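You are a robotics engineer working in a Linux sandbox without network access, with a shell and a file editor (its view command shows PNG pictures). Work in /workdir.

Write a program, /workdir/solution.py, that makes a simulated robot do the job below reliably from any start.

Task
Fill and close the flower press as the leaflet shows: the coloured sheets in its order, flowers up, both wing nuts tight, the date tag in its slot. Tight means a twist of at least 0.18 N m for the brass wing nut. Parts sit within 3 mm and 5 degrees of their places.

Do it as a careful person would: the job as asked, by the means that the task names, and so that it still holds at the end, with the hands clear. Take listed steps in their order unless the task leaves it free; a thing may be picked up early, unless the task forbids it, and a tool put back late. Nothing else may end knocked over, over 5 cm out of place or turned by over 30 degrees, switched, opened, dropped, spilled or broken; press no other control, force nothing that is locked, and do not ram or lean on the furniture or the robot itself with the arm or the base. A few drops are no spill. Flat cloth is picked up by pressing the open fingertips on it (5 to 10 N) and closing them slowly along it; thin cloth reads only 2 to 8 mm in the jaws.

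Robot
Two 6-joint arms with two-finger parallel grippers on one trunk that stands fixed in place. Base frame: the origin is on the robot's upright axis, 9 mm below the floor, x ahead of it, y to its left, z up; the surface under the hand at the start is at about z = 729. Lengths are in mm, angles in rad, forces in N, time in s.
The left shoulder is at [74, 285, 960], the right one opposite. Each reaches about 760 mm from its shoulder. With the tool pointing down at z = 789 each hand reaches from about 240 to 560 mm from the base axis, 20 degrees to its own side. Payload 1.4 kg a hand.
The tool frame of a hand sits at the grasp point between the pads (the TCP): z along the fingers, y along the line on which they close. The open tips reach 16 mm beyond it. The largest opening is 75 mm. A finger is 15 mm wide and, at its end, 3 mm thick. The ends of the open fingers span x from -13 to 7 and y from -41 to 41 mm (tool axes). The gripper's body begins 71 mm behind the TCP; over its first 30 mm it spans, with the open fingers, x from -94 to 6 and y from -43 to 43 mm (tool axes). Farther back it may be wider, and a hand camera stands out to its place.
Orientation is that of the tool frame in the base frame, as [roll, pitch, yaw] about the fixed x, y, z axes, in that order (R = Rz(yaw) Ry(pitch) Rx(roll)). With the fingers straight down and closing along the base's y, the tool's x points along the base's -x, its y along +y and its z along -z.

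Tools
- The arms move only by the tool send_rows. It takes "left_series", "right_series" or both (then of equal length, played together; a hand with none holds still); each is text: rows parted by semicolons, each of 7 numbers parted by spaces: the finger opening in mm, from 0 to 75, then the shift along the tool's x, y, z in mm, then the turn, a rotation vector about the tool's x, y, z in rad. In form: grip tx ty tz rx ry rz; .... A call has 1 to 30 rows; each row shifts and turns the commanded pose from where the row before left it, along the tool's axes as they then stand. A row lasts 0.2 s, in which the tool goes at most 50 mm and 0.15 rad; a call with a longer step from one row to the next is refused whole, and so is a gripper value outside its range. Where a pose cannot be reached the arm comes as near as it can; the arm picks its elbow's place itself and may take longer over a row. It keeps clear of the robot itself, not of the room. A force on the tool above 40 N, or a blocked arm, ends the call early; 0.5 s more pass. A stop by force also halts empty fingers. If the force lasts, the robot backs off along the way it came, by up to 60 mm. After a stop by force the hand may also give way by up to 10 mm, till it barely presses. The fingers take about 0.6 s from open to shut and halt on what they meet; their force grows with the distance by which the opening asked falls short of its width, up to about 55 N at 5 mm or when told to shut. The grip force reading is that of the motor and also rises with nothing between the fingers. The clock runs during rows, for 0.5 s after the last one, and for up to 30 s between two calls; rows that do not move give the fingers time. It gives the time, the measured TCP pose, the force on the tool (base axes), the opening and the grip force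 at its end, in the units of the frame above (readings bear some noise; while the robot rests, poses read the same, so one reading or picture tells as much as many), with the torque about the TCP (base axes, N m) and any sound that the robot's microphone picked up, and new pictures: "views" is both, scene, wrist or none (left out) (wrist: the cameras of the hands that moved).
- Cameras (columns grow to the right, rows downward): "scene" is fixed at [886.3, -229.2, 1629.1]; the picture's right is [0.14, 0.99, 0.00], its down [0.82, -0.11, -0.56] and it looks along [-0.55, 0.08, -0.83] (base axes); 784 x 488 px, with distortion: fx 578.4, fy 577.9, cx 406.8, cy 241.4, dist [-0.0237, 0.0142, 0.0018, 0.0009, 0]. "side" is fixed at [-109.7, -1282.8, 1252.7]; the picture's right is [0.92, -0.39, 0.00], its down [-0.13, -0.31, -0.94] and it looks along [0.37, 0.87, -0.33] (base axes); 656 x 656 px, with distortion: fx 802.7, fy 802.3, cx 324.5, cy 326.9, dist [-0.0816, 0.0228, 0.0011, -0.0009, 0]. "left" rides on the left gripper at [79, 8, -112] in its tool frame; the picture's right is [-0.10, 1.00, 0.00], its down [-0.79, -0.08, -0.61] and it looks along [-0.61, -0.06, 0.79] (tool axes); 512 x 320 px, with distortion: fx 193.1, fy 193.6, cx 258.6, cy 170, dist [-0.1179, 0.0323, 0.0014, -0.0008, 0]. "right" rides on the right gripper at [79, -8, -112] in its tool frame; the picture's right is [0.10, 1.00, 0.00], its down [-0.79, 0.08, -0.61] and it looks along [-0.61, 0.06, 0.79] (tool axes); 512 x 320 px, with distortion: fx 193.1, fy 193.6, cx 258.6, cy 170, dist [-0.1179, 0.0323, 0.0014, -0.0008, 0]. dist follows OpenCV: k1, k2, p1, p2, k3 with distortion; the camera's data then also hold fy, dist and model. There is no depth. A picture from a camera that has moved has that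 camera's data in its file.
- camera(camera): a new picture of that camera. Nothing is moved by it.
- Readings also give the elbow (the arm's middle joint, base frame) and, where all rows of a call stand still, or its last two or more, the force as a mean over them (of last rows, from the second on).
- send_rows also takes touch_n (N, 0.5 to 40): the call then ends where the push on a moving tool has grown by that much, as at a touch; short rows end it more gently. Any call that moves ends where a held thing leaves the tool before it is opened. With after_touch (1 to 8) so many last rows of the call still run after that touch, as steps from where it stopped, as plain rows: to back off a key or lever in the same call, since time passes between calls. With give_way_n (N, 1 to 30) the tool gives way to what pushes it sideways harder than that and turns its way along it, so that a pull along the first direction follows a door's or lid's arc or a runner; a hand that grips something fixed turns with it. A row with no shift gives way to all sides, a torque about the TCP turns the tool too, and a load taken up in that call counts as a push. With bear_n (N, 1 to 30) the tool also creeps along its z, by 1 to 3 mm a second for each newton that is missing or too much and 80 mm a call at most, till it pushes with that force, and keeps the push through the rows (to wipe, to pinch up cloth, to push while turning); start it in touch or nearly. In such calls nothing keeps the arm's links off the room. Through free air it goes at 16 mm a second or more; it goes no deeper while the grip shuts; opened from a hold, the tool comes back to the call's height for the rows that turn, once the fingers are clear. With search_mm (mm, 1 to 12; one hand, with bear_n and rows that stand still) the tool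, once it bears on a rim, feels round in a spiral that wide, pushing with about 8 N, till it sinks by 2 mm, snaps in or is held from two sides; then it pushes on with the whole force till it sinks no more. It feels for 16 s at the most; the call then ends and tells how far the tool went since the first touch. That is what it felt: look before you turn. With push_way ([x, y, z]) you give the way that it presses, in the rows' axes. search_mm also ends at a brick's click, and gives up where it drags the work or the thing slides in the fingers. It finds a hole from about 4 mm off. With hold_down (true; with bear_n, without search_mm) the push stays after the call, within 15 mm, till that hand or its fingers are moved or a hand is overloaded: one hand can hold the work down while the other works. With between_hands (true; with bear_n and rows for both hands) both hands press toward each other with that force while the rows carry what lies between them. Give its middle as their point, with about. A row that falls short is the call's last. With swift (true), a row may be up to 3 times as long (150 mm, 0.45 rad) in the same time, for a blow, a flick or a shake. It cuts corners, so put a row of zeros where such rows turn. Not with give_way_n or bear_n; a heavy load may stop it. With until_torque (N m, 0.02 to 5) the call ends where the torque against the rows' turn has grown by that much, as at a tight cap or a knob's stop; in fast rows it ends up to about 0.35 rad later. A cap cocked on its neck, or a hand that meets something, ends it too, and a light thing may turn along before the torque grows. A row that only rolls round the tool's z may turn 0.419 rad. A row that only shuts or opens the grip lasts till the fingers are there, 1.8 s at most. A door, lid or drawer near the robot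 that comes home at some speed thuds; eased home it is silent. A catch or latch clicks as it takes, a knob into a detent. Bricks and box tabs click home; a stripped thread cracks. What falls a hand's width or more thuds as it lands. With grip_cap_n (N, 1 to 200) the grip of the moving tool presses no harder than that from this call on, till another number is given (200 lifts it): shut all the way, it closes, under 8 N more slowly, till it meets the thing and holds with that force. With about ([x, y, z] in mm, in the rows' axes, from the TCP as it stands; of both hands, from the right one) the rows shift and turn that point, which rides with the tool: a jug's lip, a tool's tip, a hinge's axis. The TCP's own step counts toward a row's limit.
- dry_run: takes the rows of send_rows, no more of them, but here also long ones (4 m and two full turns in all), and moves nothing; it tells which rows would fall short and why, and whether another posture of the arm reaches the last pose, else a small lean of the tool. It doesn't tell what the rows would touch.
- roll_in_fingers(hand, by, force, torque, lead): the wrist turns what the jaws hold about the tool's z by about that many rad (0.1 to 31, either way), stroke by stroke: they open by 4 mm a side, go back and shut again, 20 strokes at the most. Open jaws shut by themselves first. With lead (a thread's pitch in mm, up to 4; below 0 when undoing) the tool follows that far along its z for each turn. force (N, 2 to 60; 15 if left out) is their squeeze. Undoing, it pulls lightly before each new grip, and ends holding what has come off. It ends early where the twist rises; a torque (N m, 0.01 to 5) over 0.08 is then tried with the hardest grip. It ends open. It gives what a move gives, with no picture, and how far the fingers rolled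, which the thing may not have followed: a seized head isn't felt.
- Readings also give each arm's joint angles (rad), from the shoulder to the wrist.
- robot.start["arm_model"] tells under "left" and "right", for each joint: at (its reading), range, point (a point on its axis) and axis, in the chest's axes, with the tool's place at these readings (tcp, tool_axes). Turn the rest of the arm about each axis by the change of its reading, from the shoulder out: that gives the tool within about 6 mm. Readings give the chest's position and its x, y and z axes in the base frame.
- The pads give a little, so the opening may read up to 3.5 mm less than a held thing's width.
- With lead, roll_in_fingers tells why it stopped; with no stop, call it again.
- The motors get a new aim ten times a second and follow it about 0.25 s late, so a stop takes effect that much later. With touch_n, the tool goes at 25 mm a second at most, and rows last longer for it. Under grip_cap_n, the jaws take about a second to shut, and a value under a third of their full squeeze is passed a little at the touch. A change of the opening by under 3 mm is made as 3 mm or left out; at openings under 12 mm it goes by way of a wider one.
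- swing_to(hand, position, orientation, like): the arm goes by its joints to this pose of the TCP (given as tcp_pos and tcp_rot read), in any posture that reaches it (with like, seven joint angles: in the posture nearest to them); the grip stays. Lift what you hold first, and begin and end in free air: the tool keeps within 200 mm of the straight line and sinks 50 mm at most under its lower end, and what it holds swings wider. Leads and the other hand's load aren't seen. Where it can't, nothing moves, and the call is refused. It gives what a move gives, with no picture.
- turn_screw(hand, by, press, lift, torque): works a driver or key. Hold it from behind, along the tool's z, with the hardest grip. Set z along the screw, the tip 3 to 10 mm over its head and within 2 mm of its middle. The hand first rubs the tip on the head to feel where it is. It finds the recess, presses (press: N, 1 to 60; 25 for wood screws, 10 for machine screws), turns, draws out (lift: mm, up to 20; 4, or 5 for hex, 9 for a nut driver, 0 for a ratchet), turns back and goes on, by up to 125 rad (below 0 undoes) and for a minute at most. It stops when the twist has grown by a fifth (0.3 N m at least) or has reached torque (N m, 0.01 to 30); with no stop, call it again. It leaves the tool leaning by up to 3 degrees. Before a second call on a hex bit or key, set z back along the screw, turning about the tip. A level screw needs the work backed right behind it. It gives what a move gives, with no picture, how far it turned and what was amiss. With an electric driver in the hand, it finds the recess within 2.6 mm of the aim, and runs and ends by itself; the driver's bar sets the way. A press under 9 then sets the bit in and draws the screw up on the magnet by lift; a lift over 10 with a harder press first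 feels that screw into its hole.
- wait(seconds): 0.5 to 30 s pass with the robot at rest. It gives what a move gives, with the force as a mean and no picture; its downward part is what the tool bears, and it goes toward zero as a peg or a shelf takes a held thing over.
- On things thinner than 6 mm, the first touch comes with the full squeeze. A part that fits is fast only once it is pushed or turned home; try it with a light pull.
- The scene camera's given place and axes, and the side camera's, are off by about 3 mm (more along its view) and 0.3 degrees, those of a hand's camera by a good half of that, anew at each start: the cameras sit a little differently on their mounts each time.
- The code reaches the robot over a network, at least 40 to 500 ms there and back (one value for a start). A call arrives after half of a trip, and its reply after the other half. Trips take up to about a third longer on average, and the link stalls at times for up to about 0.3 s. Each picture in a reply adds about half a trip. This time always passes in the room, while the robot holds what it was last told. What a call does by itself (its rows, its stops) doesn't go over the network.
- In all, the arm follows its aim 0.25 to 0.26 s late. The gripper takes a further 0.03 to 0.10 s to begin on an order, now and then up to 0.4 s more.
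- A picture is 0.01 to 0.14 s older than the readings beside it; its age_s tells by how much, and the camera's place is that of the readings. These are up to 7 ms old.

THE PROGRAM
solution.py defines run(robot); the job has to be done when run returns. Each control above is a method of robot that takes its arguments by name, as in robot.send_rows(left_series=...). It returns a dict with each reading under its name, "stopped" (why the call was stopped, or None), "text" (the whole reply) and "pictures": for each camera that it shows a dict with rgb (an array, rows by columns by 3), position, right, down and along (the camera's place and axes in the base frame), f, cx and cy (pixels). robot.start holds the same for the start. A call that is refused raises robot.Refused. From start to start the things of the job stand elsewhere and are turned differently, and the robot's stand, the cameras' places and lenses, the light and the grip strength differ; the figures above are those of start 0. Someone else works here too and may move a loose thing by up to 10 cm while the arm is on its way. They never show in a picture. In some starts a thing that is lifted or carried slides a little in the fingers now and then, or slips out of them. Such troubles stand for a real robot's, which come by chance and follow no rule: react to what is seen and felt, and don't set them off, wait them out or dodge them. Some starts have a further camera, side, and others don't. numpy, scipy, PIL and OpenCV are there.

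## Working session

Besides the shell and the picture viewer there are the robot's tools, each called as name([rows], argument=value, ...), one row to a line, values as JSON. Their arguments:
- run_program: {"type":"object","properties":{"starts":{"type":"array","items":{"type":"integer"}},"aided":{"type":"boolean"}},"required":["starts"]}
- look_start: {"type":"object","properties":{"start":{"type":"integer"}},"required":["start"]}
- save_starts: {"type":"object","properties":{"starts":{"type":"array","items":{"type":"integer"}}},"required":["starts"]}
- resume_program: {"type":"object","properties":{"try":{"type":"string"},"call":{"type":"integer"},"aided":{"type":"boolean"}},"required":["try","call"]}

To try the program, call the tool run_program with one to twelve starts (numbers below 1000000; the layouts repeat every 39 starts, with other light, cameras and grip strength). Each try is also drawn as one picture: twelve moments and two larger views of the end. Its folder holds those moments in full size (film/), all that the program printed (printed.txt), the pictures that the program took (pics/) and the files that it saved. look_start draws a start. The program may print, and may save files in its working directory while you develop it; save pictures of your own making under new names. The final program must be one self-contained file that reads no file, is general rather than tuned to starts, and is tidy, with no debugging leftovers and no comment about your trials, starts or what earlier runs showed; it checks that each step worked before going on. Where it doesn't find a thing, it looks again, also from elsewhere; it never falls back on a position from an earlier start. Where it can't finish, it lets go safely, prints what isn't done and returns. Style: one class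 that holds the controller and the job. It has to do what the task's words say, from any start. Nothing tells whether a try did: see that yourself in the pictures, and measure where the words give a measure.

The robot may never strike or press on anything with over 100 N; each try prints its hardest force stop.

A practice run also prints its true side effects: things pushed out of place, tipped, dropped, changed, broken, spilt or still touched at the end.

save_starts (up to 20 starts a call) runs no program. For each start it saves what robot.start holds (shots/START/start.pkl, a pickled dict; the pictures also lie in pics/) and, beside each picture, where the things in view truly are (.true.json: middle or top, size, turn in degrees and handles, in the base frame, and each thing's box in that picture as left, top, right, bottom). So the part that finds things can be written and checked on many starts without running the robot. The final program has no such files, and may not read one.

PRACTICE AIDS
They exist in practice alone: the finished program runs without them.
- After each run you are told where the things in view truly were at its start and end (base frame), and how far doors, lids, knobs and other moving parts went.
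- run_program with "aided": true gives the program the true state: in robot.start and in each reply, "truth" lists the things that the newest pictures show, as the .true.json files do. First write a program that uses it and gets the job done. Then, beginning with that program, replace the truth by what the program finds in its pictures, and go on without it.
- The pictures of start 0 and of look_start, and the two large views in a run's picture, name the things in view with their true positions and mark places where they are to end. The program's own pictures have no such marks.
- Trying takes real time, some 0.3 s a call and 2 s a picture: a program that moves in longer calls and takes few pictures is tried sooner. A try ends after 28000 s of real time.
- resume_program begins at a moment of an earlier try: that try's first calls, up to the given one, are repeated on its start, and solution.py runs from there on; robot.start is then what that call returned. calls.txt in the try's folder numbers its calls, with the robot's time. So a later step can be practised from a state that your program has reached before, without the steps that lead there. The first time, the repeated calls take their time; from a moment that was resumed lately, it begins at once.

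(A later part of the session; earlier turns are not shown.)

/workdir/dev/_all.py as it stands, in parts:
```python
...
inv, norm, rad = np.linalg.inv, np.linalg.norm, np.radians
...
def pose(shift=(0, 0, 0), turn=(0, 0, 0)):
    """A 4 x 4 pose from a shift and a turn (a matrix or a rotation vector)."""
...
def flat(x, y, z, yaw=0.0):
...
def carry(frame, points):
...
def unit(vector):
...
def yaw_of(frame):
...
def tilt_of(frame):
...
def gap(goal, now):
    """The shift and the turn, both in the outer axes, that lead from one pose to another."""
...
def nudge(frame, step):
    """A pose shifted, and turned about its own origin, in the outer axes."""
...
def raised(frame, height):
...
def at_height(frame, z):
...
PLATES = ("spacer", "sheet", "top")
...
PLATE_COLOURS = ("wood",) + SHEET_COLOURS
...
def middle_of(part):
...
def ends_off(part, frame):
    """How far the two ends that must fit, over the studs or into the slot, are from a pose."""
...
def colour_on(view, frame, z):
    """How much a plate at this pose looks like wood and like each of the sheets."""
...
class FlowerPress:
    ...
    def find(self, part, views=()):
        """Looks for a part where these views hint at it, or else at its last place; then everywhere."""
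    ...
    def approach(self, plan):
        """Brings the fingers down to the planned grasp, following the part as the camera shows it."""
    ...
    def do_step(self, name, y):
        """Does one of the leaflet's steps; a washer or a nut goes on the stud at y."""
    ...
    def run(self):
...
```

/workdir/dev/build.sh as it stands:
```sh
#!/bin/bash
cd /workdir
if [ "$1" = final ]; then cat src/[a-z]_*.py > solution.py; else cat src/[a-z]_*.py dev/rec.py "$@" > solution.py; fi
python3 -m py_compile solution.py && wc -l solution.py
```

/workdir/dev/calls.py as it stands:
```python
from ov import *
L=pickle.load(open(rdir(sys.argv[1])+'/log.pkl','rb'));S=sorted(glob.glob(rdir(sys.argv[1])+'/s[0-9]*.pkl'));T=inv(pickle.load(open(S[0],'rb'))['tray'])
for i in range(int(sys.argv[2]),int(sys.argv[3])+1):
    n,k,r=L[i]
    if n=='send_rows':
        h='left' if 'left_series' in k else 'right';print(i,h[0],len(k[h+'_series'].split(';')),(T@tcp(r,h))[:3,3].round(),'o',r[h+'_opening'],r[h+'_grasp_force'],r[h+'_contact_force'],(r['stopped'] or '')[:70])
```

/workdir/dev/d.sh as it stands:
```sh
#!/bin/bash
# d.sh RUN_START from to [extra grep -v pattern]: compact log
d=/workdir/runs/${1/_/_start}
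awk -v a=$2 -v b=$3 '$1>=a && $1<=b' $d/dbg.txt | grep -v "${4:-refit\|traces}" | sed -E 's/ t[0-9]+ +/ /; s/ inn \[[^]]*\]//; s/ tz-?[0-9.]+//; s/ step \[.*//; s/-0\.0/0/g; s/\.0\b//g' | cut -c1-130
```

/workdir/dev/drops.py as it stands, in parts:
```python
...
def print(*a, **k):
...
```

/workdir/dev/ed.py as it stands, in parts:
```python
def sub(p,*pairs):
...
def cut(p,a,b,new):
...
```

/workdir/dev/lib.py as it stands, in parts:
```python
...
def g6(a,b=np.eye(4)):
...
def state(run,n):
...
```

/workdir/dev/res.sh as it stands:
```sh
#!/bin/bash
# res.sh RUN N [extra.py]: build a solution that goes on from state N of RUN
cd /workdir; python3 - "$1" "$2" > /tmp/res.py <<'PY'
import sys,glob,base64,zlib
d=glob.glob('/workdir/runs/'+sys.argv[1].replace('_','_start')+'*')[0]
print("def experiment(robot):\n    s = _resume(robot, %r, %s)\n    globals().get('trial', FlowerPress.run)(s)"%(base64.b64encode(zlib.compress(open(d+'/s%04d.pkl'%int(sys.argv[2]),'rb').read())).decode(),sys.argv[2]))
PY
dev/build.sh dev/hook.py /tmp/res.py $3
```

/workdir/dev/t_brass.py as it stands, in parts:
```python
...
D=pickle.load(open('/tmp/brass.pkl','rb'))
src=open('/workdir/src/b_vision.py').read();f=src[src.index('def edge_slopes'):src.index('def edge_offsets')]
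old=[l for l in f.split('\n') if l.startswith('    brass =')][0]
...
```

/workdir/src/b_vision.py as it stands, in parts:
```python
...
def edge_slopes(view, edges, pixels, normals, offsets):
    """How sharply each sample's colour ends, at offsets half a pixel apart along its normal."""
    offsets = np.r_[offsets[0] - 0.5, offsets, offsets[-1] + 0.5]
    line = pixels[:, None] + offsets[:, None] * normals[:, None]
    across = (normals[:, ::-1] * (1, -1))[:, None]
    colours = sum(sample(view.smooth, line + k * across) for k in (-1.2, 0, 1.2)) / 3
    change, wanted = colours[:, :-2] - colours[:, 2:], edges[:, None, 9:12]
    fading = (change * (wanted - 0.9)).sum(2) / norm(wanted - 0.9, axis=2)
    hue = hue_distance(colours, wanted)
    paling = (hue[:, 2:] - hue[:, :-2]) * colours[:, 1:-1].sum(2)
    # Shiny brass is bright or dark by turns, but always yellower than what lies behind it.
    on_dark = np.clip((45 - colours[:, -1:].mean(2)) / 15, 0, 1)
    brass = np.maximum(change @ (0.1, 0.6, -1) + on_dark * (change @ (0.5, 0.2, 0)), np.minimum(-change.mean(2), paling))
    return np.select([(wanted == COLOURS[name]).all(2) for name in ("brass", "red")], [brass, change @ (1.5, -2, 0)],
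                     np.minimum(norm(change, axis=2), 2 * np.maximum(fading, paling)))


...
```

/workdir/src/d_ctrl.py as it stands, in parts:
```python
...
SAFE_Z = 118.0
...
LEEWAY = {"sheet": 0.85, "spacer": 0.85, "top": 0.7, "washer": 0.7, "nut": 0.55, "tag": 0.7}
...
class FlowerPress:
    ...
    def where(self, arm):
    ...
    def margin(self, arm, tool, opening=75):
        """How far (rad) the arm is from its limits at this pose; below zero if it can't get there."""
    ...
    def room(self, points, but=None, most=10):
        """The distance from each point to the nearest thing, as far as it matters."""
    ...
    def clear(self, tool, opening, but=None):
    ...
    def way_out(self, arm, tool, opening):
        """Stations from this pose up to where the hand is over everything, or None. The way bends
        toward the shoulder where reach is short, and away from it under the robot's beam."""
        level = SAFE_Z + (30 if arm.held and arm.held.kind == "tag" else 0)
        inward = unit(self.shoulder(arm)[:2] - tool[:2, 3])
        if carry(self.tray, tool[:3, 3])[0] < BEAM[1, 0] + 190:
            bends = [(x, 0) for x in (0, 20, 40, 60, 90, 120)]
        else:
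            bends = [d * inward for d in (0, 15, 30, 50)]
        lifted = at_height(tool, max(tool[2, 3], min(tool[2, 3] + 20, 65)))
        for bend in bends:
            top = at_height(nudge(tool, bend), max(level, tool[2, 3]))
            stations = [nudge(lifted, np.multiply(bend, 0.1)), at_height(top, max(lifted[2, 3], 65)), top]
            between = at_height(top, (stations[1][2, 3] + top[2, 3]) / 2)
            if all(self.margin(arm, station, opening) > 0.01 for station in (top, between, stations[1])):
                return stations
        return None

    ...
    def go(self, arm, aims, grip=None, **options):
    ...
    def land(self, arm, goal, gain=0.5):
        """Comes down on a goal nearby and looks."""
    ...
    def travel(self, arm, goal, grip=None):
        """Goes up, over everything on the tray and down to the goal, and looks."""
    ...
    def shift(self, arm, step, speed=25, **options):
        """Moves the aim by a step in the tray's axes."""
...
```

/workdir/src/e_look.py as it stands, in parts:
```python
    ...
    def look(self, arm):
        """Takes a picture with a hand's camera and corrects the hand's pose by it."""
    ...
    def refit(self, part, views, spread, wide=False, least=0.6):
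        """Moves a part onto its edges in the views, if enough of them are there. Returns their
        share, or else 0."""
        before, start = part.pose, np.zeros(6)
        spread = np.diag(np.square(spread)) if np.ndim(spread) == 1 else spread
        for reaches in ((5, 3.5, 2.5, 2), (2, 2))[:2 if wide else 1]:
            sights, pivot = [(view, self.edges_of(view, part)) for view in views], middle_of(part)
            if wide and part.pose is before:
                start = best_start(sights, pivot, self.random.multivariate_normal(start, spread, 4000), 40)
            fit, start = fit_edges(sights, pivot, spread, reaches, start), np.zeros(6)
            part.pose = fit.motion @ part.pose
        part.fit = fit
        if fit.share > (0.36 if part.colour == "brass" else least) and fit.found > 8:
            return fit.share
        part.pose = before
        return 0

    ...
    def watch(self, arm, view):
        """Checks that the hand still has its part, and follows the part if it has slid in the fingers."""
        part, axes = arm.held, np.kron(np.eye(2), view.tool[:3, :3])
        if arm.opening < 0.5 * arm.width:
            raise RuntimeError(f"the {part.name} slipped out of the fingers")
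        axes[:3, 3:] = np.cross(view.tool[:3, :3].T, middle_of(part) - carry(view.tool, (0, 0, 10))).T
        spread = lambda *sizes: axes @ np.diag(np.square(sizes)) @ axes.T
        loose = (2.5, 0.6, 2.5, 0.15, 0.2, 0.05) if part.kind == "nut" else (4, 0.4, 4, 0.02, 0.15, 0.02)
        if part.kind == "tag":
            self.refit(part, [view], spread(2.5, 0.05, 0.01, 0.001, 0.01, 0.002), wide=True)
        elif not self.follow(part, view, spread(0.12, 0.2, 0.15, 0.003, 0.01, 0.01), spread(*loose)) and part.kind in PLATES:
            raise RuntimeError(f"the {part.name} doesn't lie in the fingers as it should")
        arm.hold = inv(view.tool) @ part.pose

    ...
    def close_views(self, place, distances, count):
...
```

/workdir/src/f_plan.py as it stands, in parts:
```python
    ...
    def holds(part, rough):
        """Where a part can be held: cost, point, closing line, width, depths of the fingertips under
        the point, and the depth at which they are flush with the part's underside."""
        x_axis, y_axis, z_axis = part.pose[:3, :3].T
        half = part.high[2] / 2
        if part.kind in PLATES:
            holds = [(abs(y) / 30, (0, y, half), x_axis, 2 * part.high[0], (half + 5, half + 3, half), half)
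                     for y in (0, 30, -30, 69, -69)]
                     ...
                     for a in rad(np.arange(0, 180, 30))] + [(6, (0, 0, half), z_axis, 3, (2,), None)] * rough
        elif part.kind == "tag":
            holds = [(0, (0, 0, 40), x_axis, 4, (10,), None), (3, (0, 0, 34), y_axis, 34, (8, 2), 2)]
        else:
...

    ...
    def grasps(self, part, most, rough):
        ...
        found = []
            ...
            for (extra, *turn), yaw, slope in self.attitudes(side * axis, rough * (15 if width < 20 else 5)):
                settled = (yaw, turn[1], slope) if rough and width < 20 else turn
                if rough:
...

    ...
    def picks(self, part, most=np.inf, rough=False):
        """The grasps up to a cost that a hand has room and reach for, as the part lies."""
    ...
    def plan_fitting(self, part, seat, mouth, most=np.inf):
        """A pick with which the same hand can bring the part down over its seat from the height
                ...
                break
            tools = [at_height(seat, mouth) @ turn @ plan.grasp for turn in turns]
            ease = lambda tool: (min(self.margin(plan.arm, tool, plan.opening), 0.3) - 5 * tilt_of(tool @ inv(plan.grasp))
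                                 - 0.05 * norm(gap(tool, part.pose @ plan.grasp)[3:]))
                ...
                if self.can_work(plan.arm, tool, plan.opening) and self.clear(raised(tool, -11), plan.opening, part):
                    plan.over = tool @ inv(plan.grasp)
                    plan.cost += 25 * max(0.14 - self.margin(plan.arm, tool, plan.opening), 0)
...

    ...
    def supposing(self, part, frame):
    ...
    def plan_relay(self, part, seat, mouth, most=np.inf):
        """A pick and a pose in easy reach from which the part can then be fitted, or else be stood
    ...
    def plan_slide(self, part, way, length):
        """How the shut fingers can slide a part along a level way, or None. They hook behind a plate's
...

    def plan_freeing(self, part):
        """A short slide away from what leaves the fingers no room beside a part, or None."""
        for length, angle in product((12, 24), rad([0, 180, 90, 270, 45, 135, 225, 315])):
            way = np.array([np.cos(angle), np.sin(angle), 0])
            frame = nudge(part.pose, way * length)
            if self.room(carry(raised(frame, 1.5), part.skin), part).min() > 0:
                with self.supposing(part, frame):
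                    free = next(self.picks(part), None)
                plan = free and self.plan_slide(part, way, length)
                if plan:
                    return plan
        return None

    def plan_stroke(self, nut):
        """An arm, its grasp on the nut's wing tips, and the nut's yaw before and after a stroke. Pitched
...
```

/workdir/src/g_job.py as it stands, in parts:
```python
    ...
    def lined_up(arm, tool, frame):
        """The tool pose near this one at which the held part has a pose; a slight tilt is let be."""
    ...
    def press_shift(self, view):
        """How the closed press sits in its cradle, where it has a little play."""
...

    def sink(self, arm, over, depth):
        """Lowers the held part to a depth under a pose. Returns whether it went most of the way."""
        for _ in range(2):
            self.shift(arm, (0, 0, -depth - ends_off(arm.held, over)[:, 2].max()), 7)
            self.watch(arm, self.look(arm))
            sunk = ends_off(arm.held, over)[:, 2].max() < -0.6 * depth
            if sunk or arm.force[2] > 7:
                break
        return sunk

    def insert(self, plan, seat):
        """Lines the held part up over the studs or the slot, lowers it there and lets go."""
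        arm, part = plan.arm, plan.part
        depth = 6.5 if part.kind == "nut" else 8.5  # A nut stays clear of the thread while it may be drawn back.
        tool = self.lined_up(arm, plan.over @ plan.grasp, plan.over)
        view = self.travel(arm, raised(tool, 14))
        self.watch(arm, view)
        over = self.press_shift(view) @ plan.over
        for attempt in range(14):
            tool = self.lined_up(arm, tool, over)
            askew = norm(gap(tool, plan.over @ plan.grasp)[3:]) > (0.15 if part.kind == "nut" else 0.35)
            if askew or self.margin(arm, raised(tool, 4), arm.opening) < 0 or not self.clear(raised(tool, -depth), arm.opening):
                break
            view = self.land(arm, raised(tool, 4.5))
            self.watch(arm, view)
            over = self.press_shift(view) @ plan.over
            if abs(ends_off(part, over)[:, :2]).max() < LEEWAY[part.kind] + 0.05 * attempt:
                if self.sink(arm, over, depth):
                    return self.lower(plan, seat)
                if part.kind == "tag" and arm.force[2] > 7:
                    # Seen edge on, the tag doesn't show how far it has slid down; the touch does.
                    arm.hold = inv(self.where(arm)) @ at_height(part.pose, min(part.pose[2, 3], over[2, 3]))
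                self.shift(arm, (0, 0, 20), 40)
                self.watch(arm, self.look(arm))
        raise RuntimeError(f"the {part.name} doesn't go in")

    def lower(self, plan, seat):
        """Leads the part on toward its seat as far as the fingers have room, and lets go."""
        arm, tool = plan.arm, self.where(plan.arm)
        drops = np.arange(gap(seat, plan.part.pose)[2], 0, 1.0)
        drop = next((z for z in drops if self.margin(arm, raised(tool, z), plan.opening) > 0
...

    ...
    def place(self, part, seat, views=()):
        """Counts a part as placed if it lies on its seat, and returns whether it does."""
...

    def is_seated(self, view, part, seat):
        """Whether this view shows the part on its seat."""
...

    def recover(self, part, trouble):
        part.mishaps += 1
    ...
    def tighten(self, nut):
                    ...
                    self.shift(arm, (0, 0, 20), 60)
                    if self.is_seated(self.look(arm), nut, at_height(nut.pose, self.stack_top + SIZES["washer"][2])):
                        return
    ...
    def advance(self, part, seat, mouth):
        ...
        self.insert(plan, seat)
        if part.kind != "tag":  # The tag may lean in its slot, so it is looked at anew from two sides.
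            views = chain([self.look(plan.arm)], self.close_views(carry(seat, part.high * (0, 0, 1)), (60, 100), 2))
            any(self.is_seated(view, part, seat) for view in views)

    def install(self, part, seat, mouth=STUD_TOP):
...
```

```bash
cd /workdir/dev && python3 --version && cat > /tmp/e.py <<'EOF'
from ed import *
sub('src/b_vision.py',('''    on_dark = np.clip((45 - colours[:, -1:].mean(2)) / 15, 0, 1)
    brass = np.maximum(change @ (0.1, 0.6, -1) + on_dark * (change @ (0.5, 0.2, 0)), np.minimum(-change.mean(2), paling))
''','''    on_dark, darker = np.clip((45 - colours[:, -1:].mean(2)) / 15, 0, 1), -change.mean(2)
    brass = np.maximum(change @ (0.1, 0.6, -1) + on_dark * (change @ (0.5, 0.2, 0)),
                       np.minimum(darker, 3 * paling + 0.4 * darker))
'''))
sub('src/e_look.py',('(0.36 if part.colour == "brass" else least)','(0.42 if part.kind == "nut" else least)'))
cut('src/e_look.py','        axes[:3, 3:] = np.cross(view.tool','        if part.kind == "tag":\n            self.refit(part, [view], spread(2.5','''        axes[:3, 3:] = np.cross(view.tool[:3, :3].T, middle_of(part) - carry(view.tool, (0, 0, 10))).T
        if part.colour == "brass":  # So small a part doesn't show a slide along the line of sight.
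            axes[:3, 0] = unit(np.cross(axes[:3, 1], middle_of(part) - view.pose[:3, 3]))
            axes[:3, 2] = np.cross(axes[:3, 0], axes[:3, 1])
        spread = lambda *sizes: axes @ np.diag(np.square(sizes)) @ axes.T
        loose = {"nut": (2.5, 0.6, 0.5, 0.15, 0.2, 0.05), "washer": (2.5, 0.4, 0.1, 0.02, 0.15, 0.02)}.get(
            part.kind, (4, 0.4, 4, 0.02, 0.15, 0.02))
''')
sub('src/d_ctrl.py',('''        level = SAFE_Z + (30 if arm.held and arm.held.kind == "tag" else 0)
''','''        level = SAFE_Z + 30 * any(part.state == "held" or part.pose[2, 3] > 30 for part in self.parts if part.kind == "tag")
'''))
sub('src/f_plan.py',('if rough and width < 20 else turn','if width < 20 else turn  # The fingers straighten what is thin.'),
('tools = [at_height(seat, mouth) @ turn @ plan.grasp for','tools = [at_height(seat, mouth) @ turn @ inv(plan.hold) for'),
('5 * tilt_of(tool @ inv(plan.grasp))','5 * tilt_of(tool @ plan.hold)'),
('plan.over = tool @ inv(plan.grasp)','plan.over = tool @ plan.hold'))
cut('src/g_job.py','    def sink(self','    def lower(self','''    def sink(self, arm, over, depth):
        """Lowers the held part to a depth under a pose. Returns whether it went most of the way; a
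        washer or a nut has to do so freely, as it may tip over the stud's end instead."""
        free = arm.force[2] + 4
        for _ in range(2):
            self.shift(arm, (0, 0, -depth - ends_off(arm.held, over)[:, 2].max()), 7)
            self.watch(arm, self.look(arm))
            if arm.held.colour == "brass" and arm.force[2] > max(free, 4):
                return False
            sunk = ends_off(arm.held, over)[:, 2].max() < -0.6 * depth
            if sunk or arm.force[2] > 7:
                break
        return sunk

    def insert(self, plan, seat):
        """Lines the held part up over the studs or the slot, lowers it there and lets go."""
        arm, part, planned = plan.arm, plan.part, plan.over @ inv(plan.hold)
        depth = 6.5 if part.kind == "nut" else 8.5  # A nut stays clear of the thread while it may be drawn back.
        tool, unseen_slides = self.lined_up(arm, planned, plan.over), [4, -8]
        view = self.travel(arm, raised(tool, 14))
        self.watch(arm, view)
        over = self.press_shift(view) @ plan.over
        for attempt in range(14):
            tool = self.lined_up(arm, tool, over)
            askew = norm(gap(tool, planned)[3:]) > (0.15 if part.kind == "nut" else 0.35)
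            if askew or self.margin(arm, raised(tool, 4), arm.opening) < 0 or not self.clear(raised(tool, -depth), arm.opening):
                break
            view = self.land(arm, raised(tool, 4.5))
            self.watch(arm, view)
            over = self.press_shift(view) @ plan.over
            if abs(ends_off(part, over)[:, :2]).max() < LEEWAY[part.kind] + 0.05 * attempt:
                if self.sink(arm, over, depth):
                    return self.lower(plan, seat)
                if part.kind == "tag" and arm.force[2] > 7:
                    # Seen edge on, the tag doesn't show how far it has slid down; the touch does.
                    arm.hold = inv(self.where(arm)) @ at_height(part.pose, min(part.pose[2, 3], over[2, 3]))
                self.shift(arm, (0, 0, 20), 40)
                if part.colour == "brass":
                    if not unseen_slides:
                        break
                    arm.hold = nudge(arm.hold, unseen_slides.pop(0) * unit(gap(arm.hold, arm.mount)[:3] * (1, 0, 1)))
                self.watch(arm, self.look(arm))
        raise RuntimeError(f"the {part.name} doesn't go in")

''')
cut('src/g_job.py','    def is_seated(self','    def recover(self','''    def is_seated(self, views, part, seat):
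        """Whether these views show the part on its seat."""
        before = part.pose, part.state
        part.pose, part.state = flat(*seat[:3, 3], yaw_of(part.pose)), "held"
        plate = part.kind in PLATES
        spread = (1, 1, 2, 0.03, 0.03, 0.03) if plate else (0.6, 0.6, 2, 0.02, 0.02, 0.1)
        if not plate or PLATE_COLOURS[colour_on(views[0], part.pose, part.high[2]).argmax()] == part.colour:
            if self.refit(part, views, spread) and self.place(part, seat, views):
                return True
        part.pose, part.state = before
        return False

''')
sub('src/g_job.py',('self.is_seated(self.look(arm), nut,','self.is_seated([self.look(arm)], nut,'),
('''        if part.kind != "tag":  # The tag may lean in its slot, so it is looked at anew from two sides.
            views = chain([self.look(plan.arm)], self.close_views(carry(seat, part.high * (0, 0, 1)), (60, 100), 2))
            any(self.is_seated(view, part, seat) for view in views)
''','''        # One view doesn't show a washer caught on its stud, or the tag leaning; the tag is found anew.
        sides = self.close_views(carry(seat, part.high * (0, 0, 1)), (60, 100), 2)
        if part.kind == "washer":
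            self.is_seated(list(sides), part, seat)
        elif part.kind != "tag":
            any(self.is_seated([view], part, seat) for view in chain([self.look(plan.arm)], sides))
'''))
cut('src/f_plan.py','    def plan_freeing(self','    def plan_stroke(self','''    def plan_freeing(self, part):
        """A slide toward the nearest place where a hand has room and reach for a part, or None."""
        for length, angle in product((12, 24, 48, 96), rad([180, 0, 90, 270, 135, 225, 45, 315])):
            way = np.array([np.cos(angle), np.sin(angle), 0])
            frames = [nudge(part.pose, way * k) for k in range(6, length + 1, 6)]
            if all(self.room(carry(raised(frame, 1.5), part.skin), part).min() > 0 for frame in frames):
                with self.supposing(part, frames[-1]):
                    free = next(self.picks(part), None)
                plan = free and self.plan_slide(part, way, length)
                if plan:
                    return plan
        return None

''')
EOF
PYTHONPATH=. python3 /tmp/e.py; ./d.sh 033_187 815 862 "refit\|traces\|look" | head -40
cat > t_free.py <<'EOF'
from lib import *
import time
for r,n in (('033_187',861),):
    s=state(r,n);p=[p for p in s.parts if p.state=='lost'][0];p.state='loose';print(n,p.name,g6(p.pose),middle_of(p))
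    for k in range(5):
        seat=flat(0,0,s.stack_top-9)
        a=s.plan_fitting(p,seat,s.stack_top);b=a or s.plan_relay(p,seat,s.stack_top);print(bool(a),bool(b))
        if b: break
        t=time.time();pl=s.plan_freeing(p);print(time.time()-t,pl and (pl.arm.name,pl.step,g6(p.pose@pl.grasp)))
        if not pl: break
        p.pose=pl.over
EOF
python3 t_free.py
```

```text
Python 3.13.15
815 sink tag 8.5 [-1.2 0.4 3.4 -1.2 0.4 3.3]
815 shift [0 0 -11.9]
817 sunk False [0.2 -0.2 -1.4 0.2 -0.2 -1.5] F [1.3 -1 13.1]
817 shift [0 0 20]
819 !! insert the tag doesn't go in
819 !! advance the tag doesn't go in
823 shift [0 0 -11.4]
824 pre-open [2.4 2.3 96.1 -89.7 11.8 0.1] F [4.2 -1.7 12.9] T [-0.11  0.05  0.  ]
825 grip 13 13.2 0.1
825 shift [0 0 20]
826 ===== tag
826 find tag
836 recognise True tag [89.4 -0.6 1.9 0.2 -90 0.2] tilt 90
836 approach left tag [55.7 -0.7 18.4 0.2 24 0] 48 
842 shift [0 0 -18.6]
844 grip 0 0 17.2
844 pre-open [56.2 -0.2 17 -0.2 24.1 0] F [3.7 -2.4 5.1] T [ 0.03  0.07 01]
845 grip 48 47.9 0.1
845 shift [0 0 20]
846 !! advance the fingers didn't close on the tag as they should
846 ===== tag
846 find tag
856 recognise True tag [161.1 -2.2 1.9 0.3 -90 0.3] tilt 90
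856 !! advance no hand can take the tag as it lies
856 ===== tag
856 find tag
861 recognise True tag [161.5 -2.9 1.9 -0.2 -90 -0.2] tilt 90
861 !! advance no hand can take the tag as it lies
861 ===== tag
861 find tag
861 tag [161.54  -2.9    1.95  -0.22 -90.    -0.22] [136.54  -2.78   1.95]
False False
4.796132564544678 ('right', array([-30.,   0.,   0.]), array([131.84,  -7.28,  18.75,  78.92, 140.44,  37.63]))
False False
0.06798505783081055 ('right', array([-18.,   0.,   0.]), array([107.93,  -7.37,  18.75,  77.6 , 141.41,  37.89]))
False True
```

```bash
cd /workdir/dev && ./d.sh 033_187 836 846 traces | tail -14; python3 calls.py 033_187 842 845; python3 ov.py 033_187 z50 836 840 842 848; grep -h -A22 "approach.*tag.* 4[28] $" ../runs/03[02]*/dbg.txt | grep "approach\|grip 0" | cut -c1-80 | head -30
```

```text
836 refit tag [89.4 -0.6 1.9 0.2 -90 0.2] n112 0.84
836 recognise True tag [89.4 -0.6 1.9 0.2 -90 0.2] tilt 90
836 approach left tag [55.7 -0.7 18.4 0.2 24 0] 48 
838 look l [58 0.5 45 0.5 24.1 0.3] n181 0.92 o47.9 F [-6.6 4.4 1.5]
840 look l [55.7 0.7 35.8 0.2 23.7 -0.3] n156 0.91 o47.9 F [-6.6 3.4 0.7]
842 look l [56.3 -0.9 35 0.1 24.1 0.1] n158 0.92 o47.9 F [-7.1 3.7 0.9]
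842 shift [0 0 -18.6]
844 grip 0 0 17.2
844 pre-open [56.2 -0.2 17 -0.2 24.1 0] F [3.7 -2.4 5.1] T [ 0.03  0.07 01]
845 grip 48 47.9 0.1
845 shift [0 0 20]
846 !! advance the fingers didn't close on the tag as they should
846 ===== tag
846 find tag
843 l 6 [50. -0. 18.] o 47.9 0.0 [0.4, 0.0, 1.2] 
844 l 3 [51.  0. 18.] o 0.0 17.2 [3.7, -2.4, 5.1] 
845 l 1 [53. -1. 18.] o 47.9 0.1 [4.5, -3.9, 3.6] 
973 t3063 approach left tag [-111.7 0.0 42.0 180.0 -24.0 0.0] 48 
981 t3084   grip 0 33.0 33.2 tz0.05
1118 t3405 approach right tag [11.6 1.2 93.7 -10.1 -12.0 -1.2] 48 
1124 t3425   grip 0 32.5 32.9 tz-0.05
768 t1657 approach right tag [-55.5 -107.1 20.9 127.2 -24.0 13.9] 42 
771 t1668 !! approach the right arm didn't finish a move (stopped in row 6 (righ
771 t1668 approach right tag [-57.1 -107.7 20.9 127.0 -24.0 13.9] 48 
783 t1688   grip 0 32.8 36.9 tz-0.07
848 t1799 approach right tag [-49.6 -118.5 21.2 -54.3 -12.0 -15.8] 42 
854 t1816   grip 0 32.8 37.2 tz-0.06
868 t1848 approach right tag [12.8 -255.3 16.0 -120.6 -24.0 -0.0] 48 
875 t1866   grip 0 32.8 35.4 tz-0.03
1160 t3595 approach left tag [-111.7 0.0 42.0 180.0 -24.0 0.0] 48 
1162 t3605 !! approach the tag isn't where it was
```

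View /workdir/v/m.png

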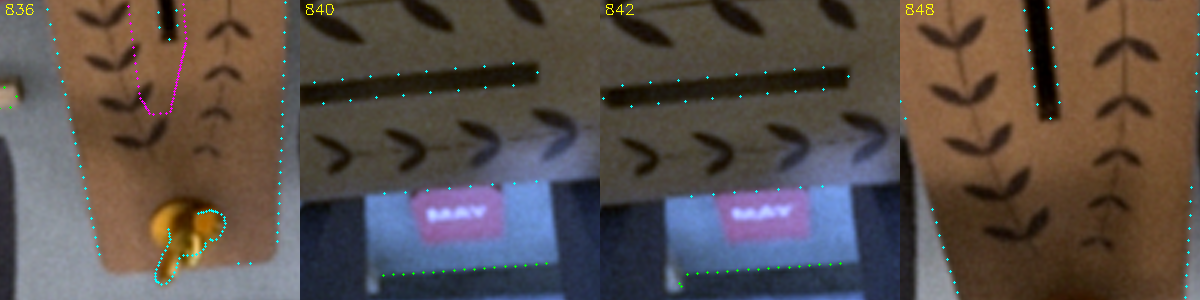

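```bash
cd /workdir && cat > dev/lean.py <<'EOF'

def trial(s):
    tag = [p for p in s.parts if p.kind == 'tag'][0]
    for push in (13, -13):
        s.find(tag); print('tilt', np.degrees(tilt_of(tag.pose)))
        if tilt_of(tag.pose) < rad(4):
            plan = next(s.picks(tag)); s.approach(plan); s.shift(plan.arm, (push, 0, 0)); s.shift(plan.arm, (-push / 3, 0, 0)); s.shift(plan.arm, (0, 0, 40))
        tag.state = 'lost'
        s.do_step('tag', 0); print('done', s.robot.n, tag.state, g6(tag.pose))
    s.todo = []; s.run()
EOF
dev/res.sh 033_187 733 dev/lean.py
```

```text
1900 solution.py
```

resume_program(try="033_start187", call=733)

```text
start 187: the program ran to its end; ended at 1842 s after 116 calls; force stops 0; side effects: none; picture: runs/034_start187/film.png
truly, at the start (base frame, mm): corrugated spacer middle [365.0, 270.0, 743.0], turned -92.0 degrees; daisy blotter sheet middle [525.0, -227.0, 742.0], turned -92.0 degrees; corrugated spacer middle [455.0, 267.0, 743.0], turned -92.0 degrees; violet blotter sheet middle [345.0, -219.0, 742.0], turned -92.0 degrees; corrugated spacer middle [545.0, 263.0, 743.0], turned -92.0 degrees; poppy blotter sheet middle [615.0, -230.0, 742.0], turned -92.0 degrees; corrugated spacer middle [635.0, 259.0, 743.0], turned -92.0 degrees; fern blotter sheet middle [435.0, -223.0, 742.0], turned -92.0 degrees; corrugated spacer middle [563.0, 17.0, 743.0], turned -92.0 degrees; flower press top middle [645.0, 14.0, 747.0], turned -92.0 degrees; brass washer middle [367.0, 80.0, 741.0], turned -92.0 degrees; brass washer middle [363.0, -30.0, 741.0], turned -92.0 degrees; date tag middle [365.0, 25.0, 756.0], turned -92.0 degrees; brass wing nut middle [599.0, -111.0, 738.0], turned 3.0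 degrees; brass wing nut middle [398.0, 133.0, 738.0], turned -51.0 degrees; flower press base middle [478.0, 21.0, 768.0], turned -92.0 degrees
truly, at the end (base frame, mm): corrugated spacer middle [478.0, 21.0, 747.0], turned -92.0 degrees; daisy blotter sheet middle [479.0, 21.0, 750.0], turned -92.0 degrees; corrugated spacer middle [479.0, 21.0, 753.0], turned -92.0 degrees; violet blotter sheet middle [478.0, 20.0, 756.0], turned -92.0 degrees; corrugated spacer middle [479.0, 22.0, 759.0], turned -92.0 degrees; poppy blotter sheet middle [479.0, 21.0, 762.0], turned -93.0 degrees; corrugated spacer middle [478.0, 21.0, 771.0], turned -92.0 degrees; fern blotter sheet middle [479.0, 21.0, 768.0], turned -92.0 degrees; corrugated spacer middle [479.0, 20.0, 765.0], turned -92.0 degrees; flower press top middle [478.0, 20.0, 778.0], turned -92.0 degrees; brass washer middle [481.0, 99.0, 786.0], turned -122.0 degrees; brass washer middle [475.0, -58.0, 786.0], turned -62.0 degrees; date tag middle [478.0, 20.0, 800.0], turned -92.0 degrees; brass wing nut middle [475.0, -57.0, 795.0], turned -17.0 degrees; brass wing nut middle [481.0, 98.0, 795.0], turned -133.0 degrees; badge press lever middle [422.0, 568.0, 1069.0], turned to -0.0 degrees (shut 0.0, open 70.0)
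truly, parts that move: badge press lever turns from 0 (shut) to 70 (open) degrees: -0 at the start, -0 to -0 on the way, -0 at the end
tilt 7.8203167003131515
done 48 placed [ 0.    0.   44.2   0.    0.    0.16]
tilt 0.2837871817713589
done 115 placed [ 0.    0.   44.2   0.    0.   -0.04]
calls 116 real 293 s, of it robot 285 s
```

```bash
cd /workdir && dev/d.sh 034_187 48 116 "refit\|traces\|look\|shift" | cut -c1-100; dev/build.sh dev/hook.py dev/drops.py
```

```text
48 recognise True tag [-0.6 -0.4 43.7 -0.5 -0.1 0.2] tilt 0
48 find tag
53 recognise True tag [-0.4 0.1 43.4 0.2 -0.4 0.1] tilt 0
55 recognise True tag [-0.6 -0.4 43.8 -0.2 -0.2 0.6] tilt 0
55 approach left tag [-0.8 2.4 90.9 -89.4 12 -0.2] 18 
65 ===== tag
65 find tag
71 recognise True tag [0.9 0 43.6 0.2 -7.4 -0.7] tilt 7
73 recognise True tag [0.7 -0.3 44.1 -0.2 -7.2 -0.1] tilt 7
73 approach left tag [-5.2 2.5 90.9 -90.1 12 -7.2] 18 
83 grip 0 3 50.7
86 insert [0 2.7 100.3 -90 11.8 0]
92 sink tag 8.5 [-0.6 -0.3 4.4 -0.6 -0.3 4.3]
94 sunk False [-2.8 1.1 -0.5 -2.7 1.1 -0.4] F [-4.5 3 12.5]
102 sink tag 8.5 [0 -0.4 5.1 -0.1 -0.4 4.9]
104 sunk True [-0.3 -0.1 -9.2 -0.5 -0.1 -9.3] F [2.7 -1.3 3.4]
105 pre-open [-0.7 2.3 89.9 -90.2 11.9 -0.1] F [1.6 -2 3.6] T [01 05  0.01]
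106 grip 18 18.2 0
107 ===== tag
107 find tag
113 recognise True tag [-0.3 -0.5 43.6 0.5 -0.5 -0.3] tilt 1
115 recognise True tag [-0.4 -0.8 43.7 0.2 -0.3 0] tilt 0
1914 solution.py
```

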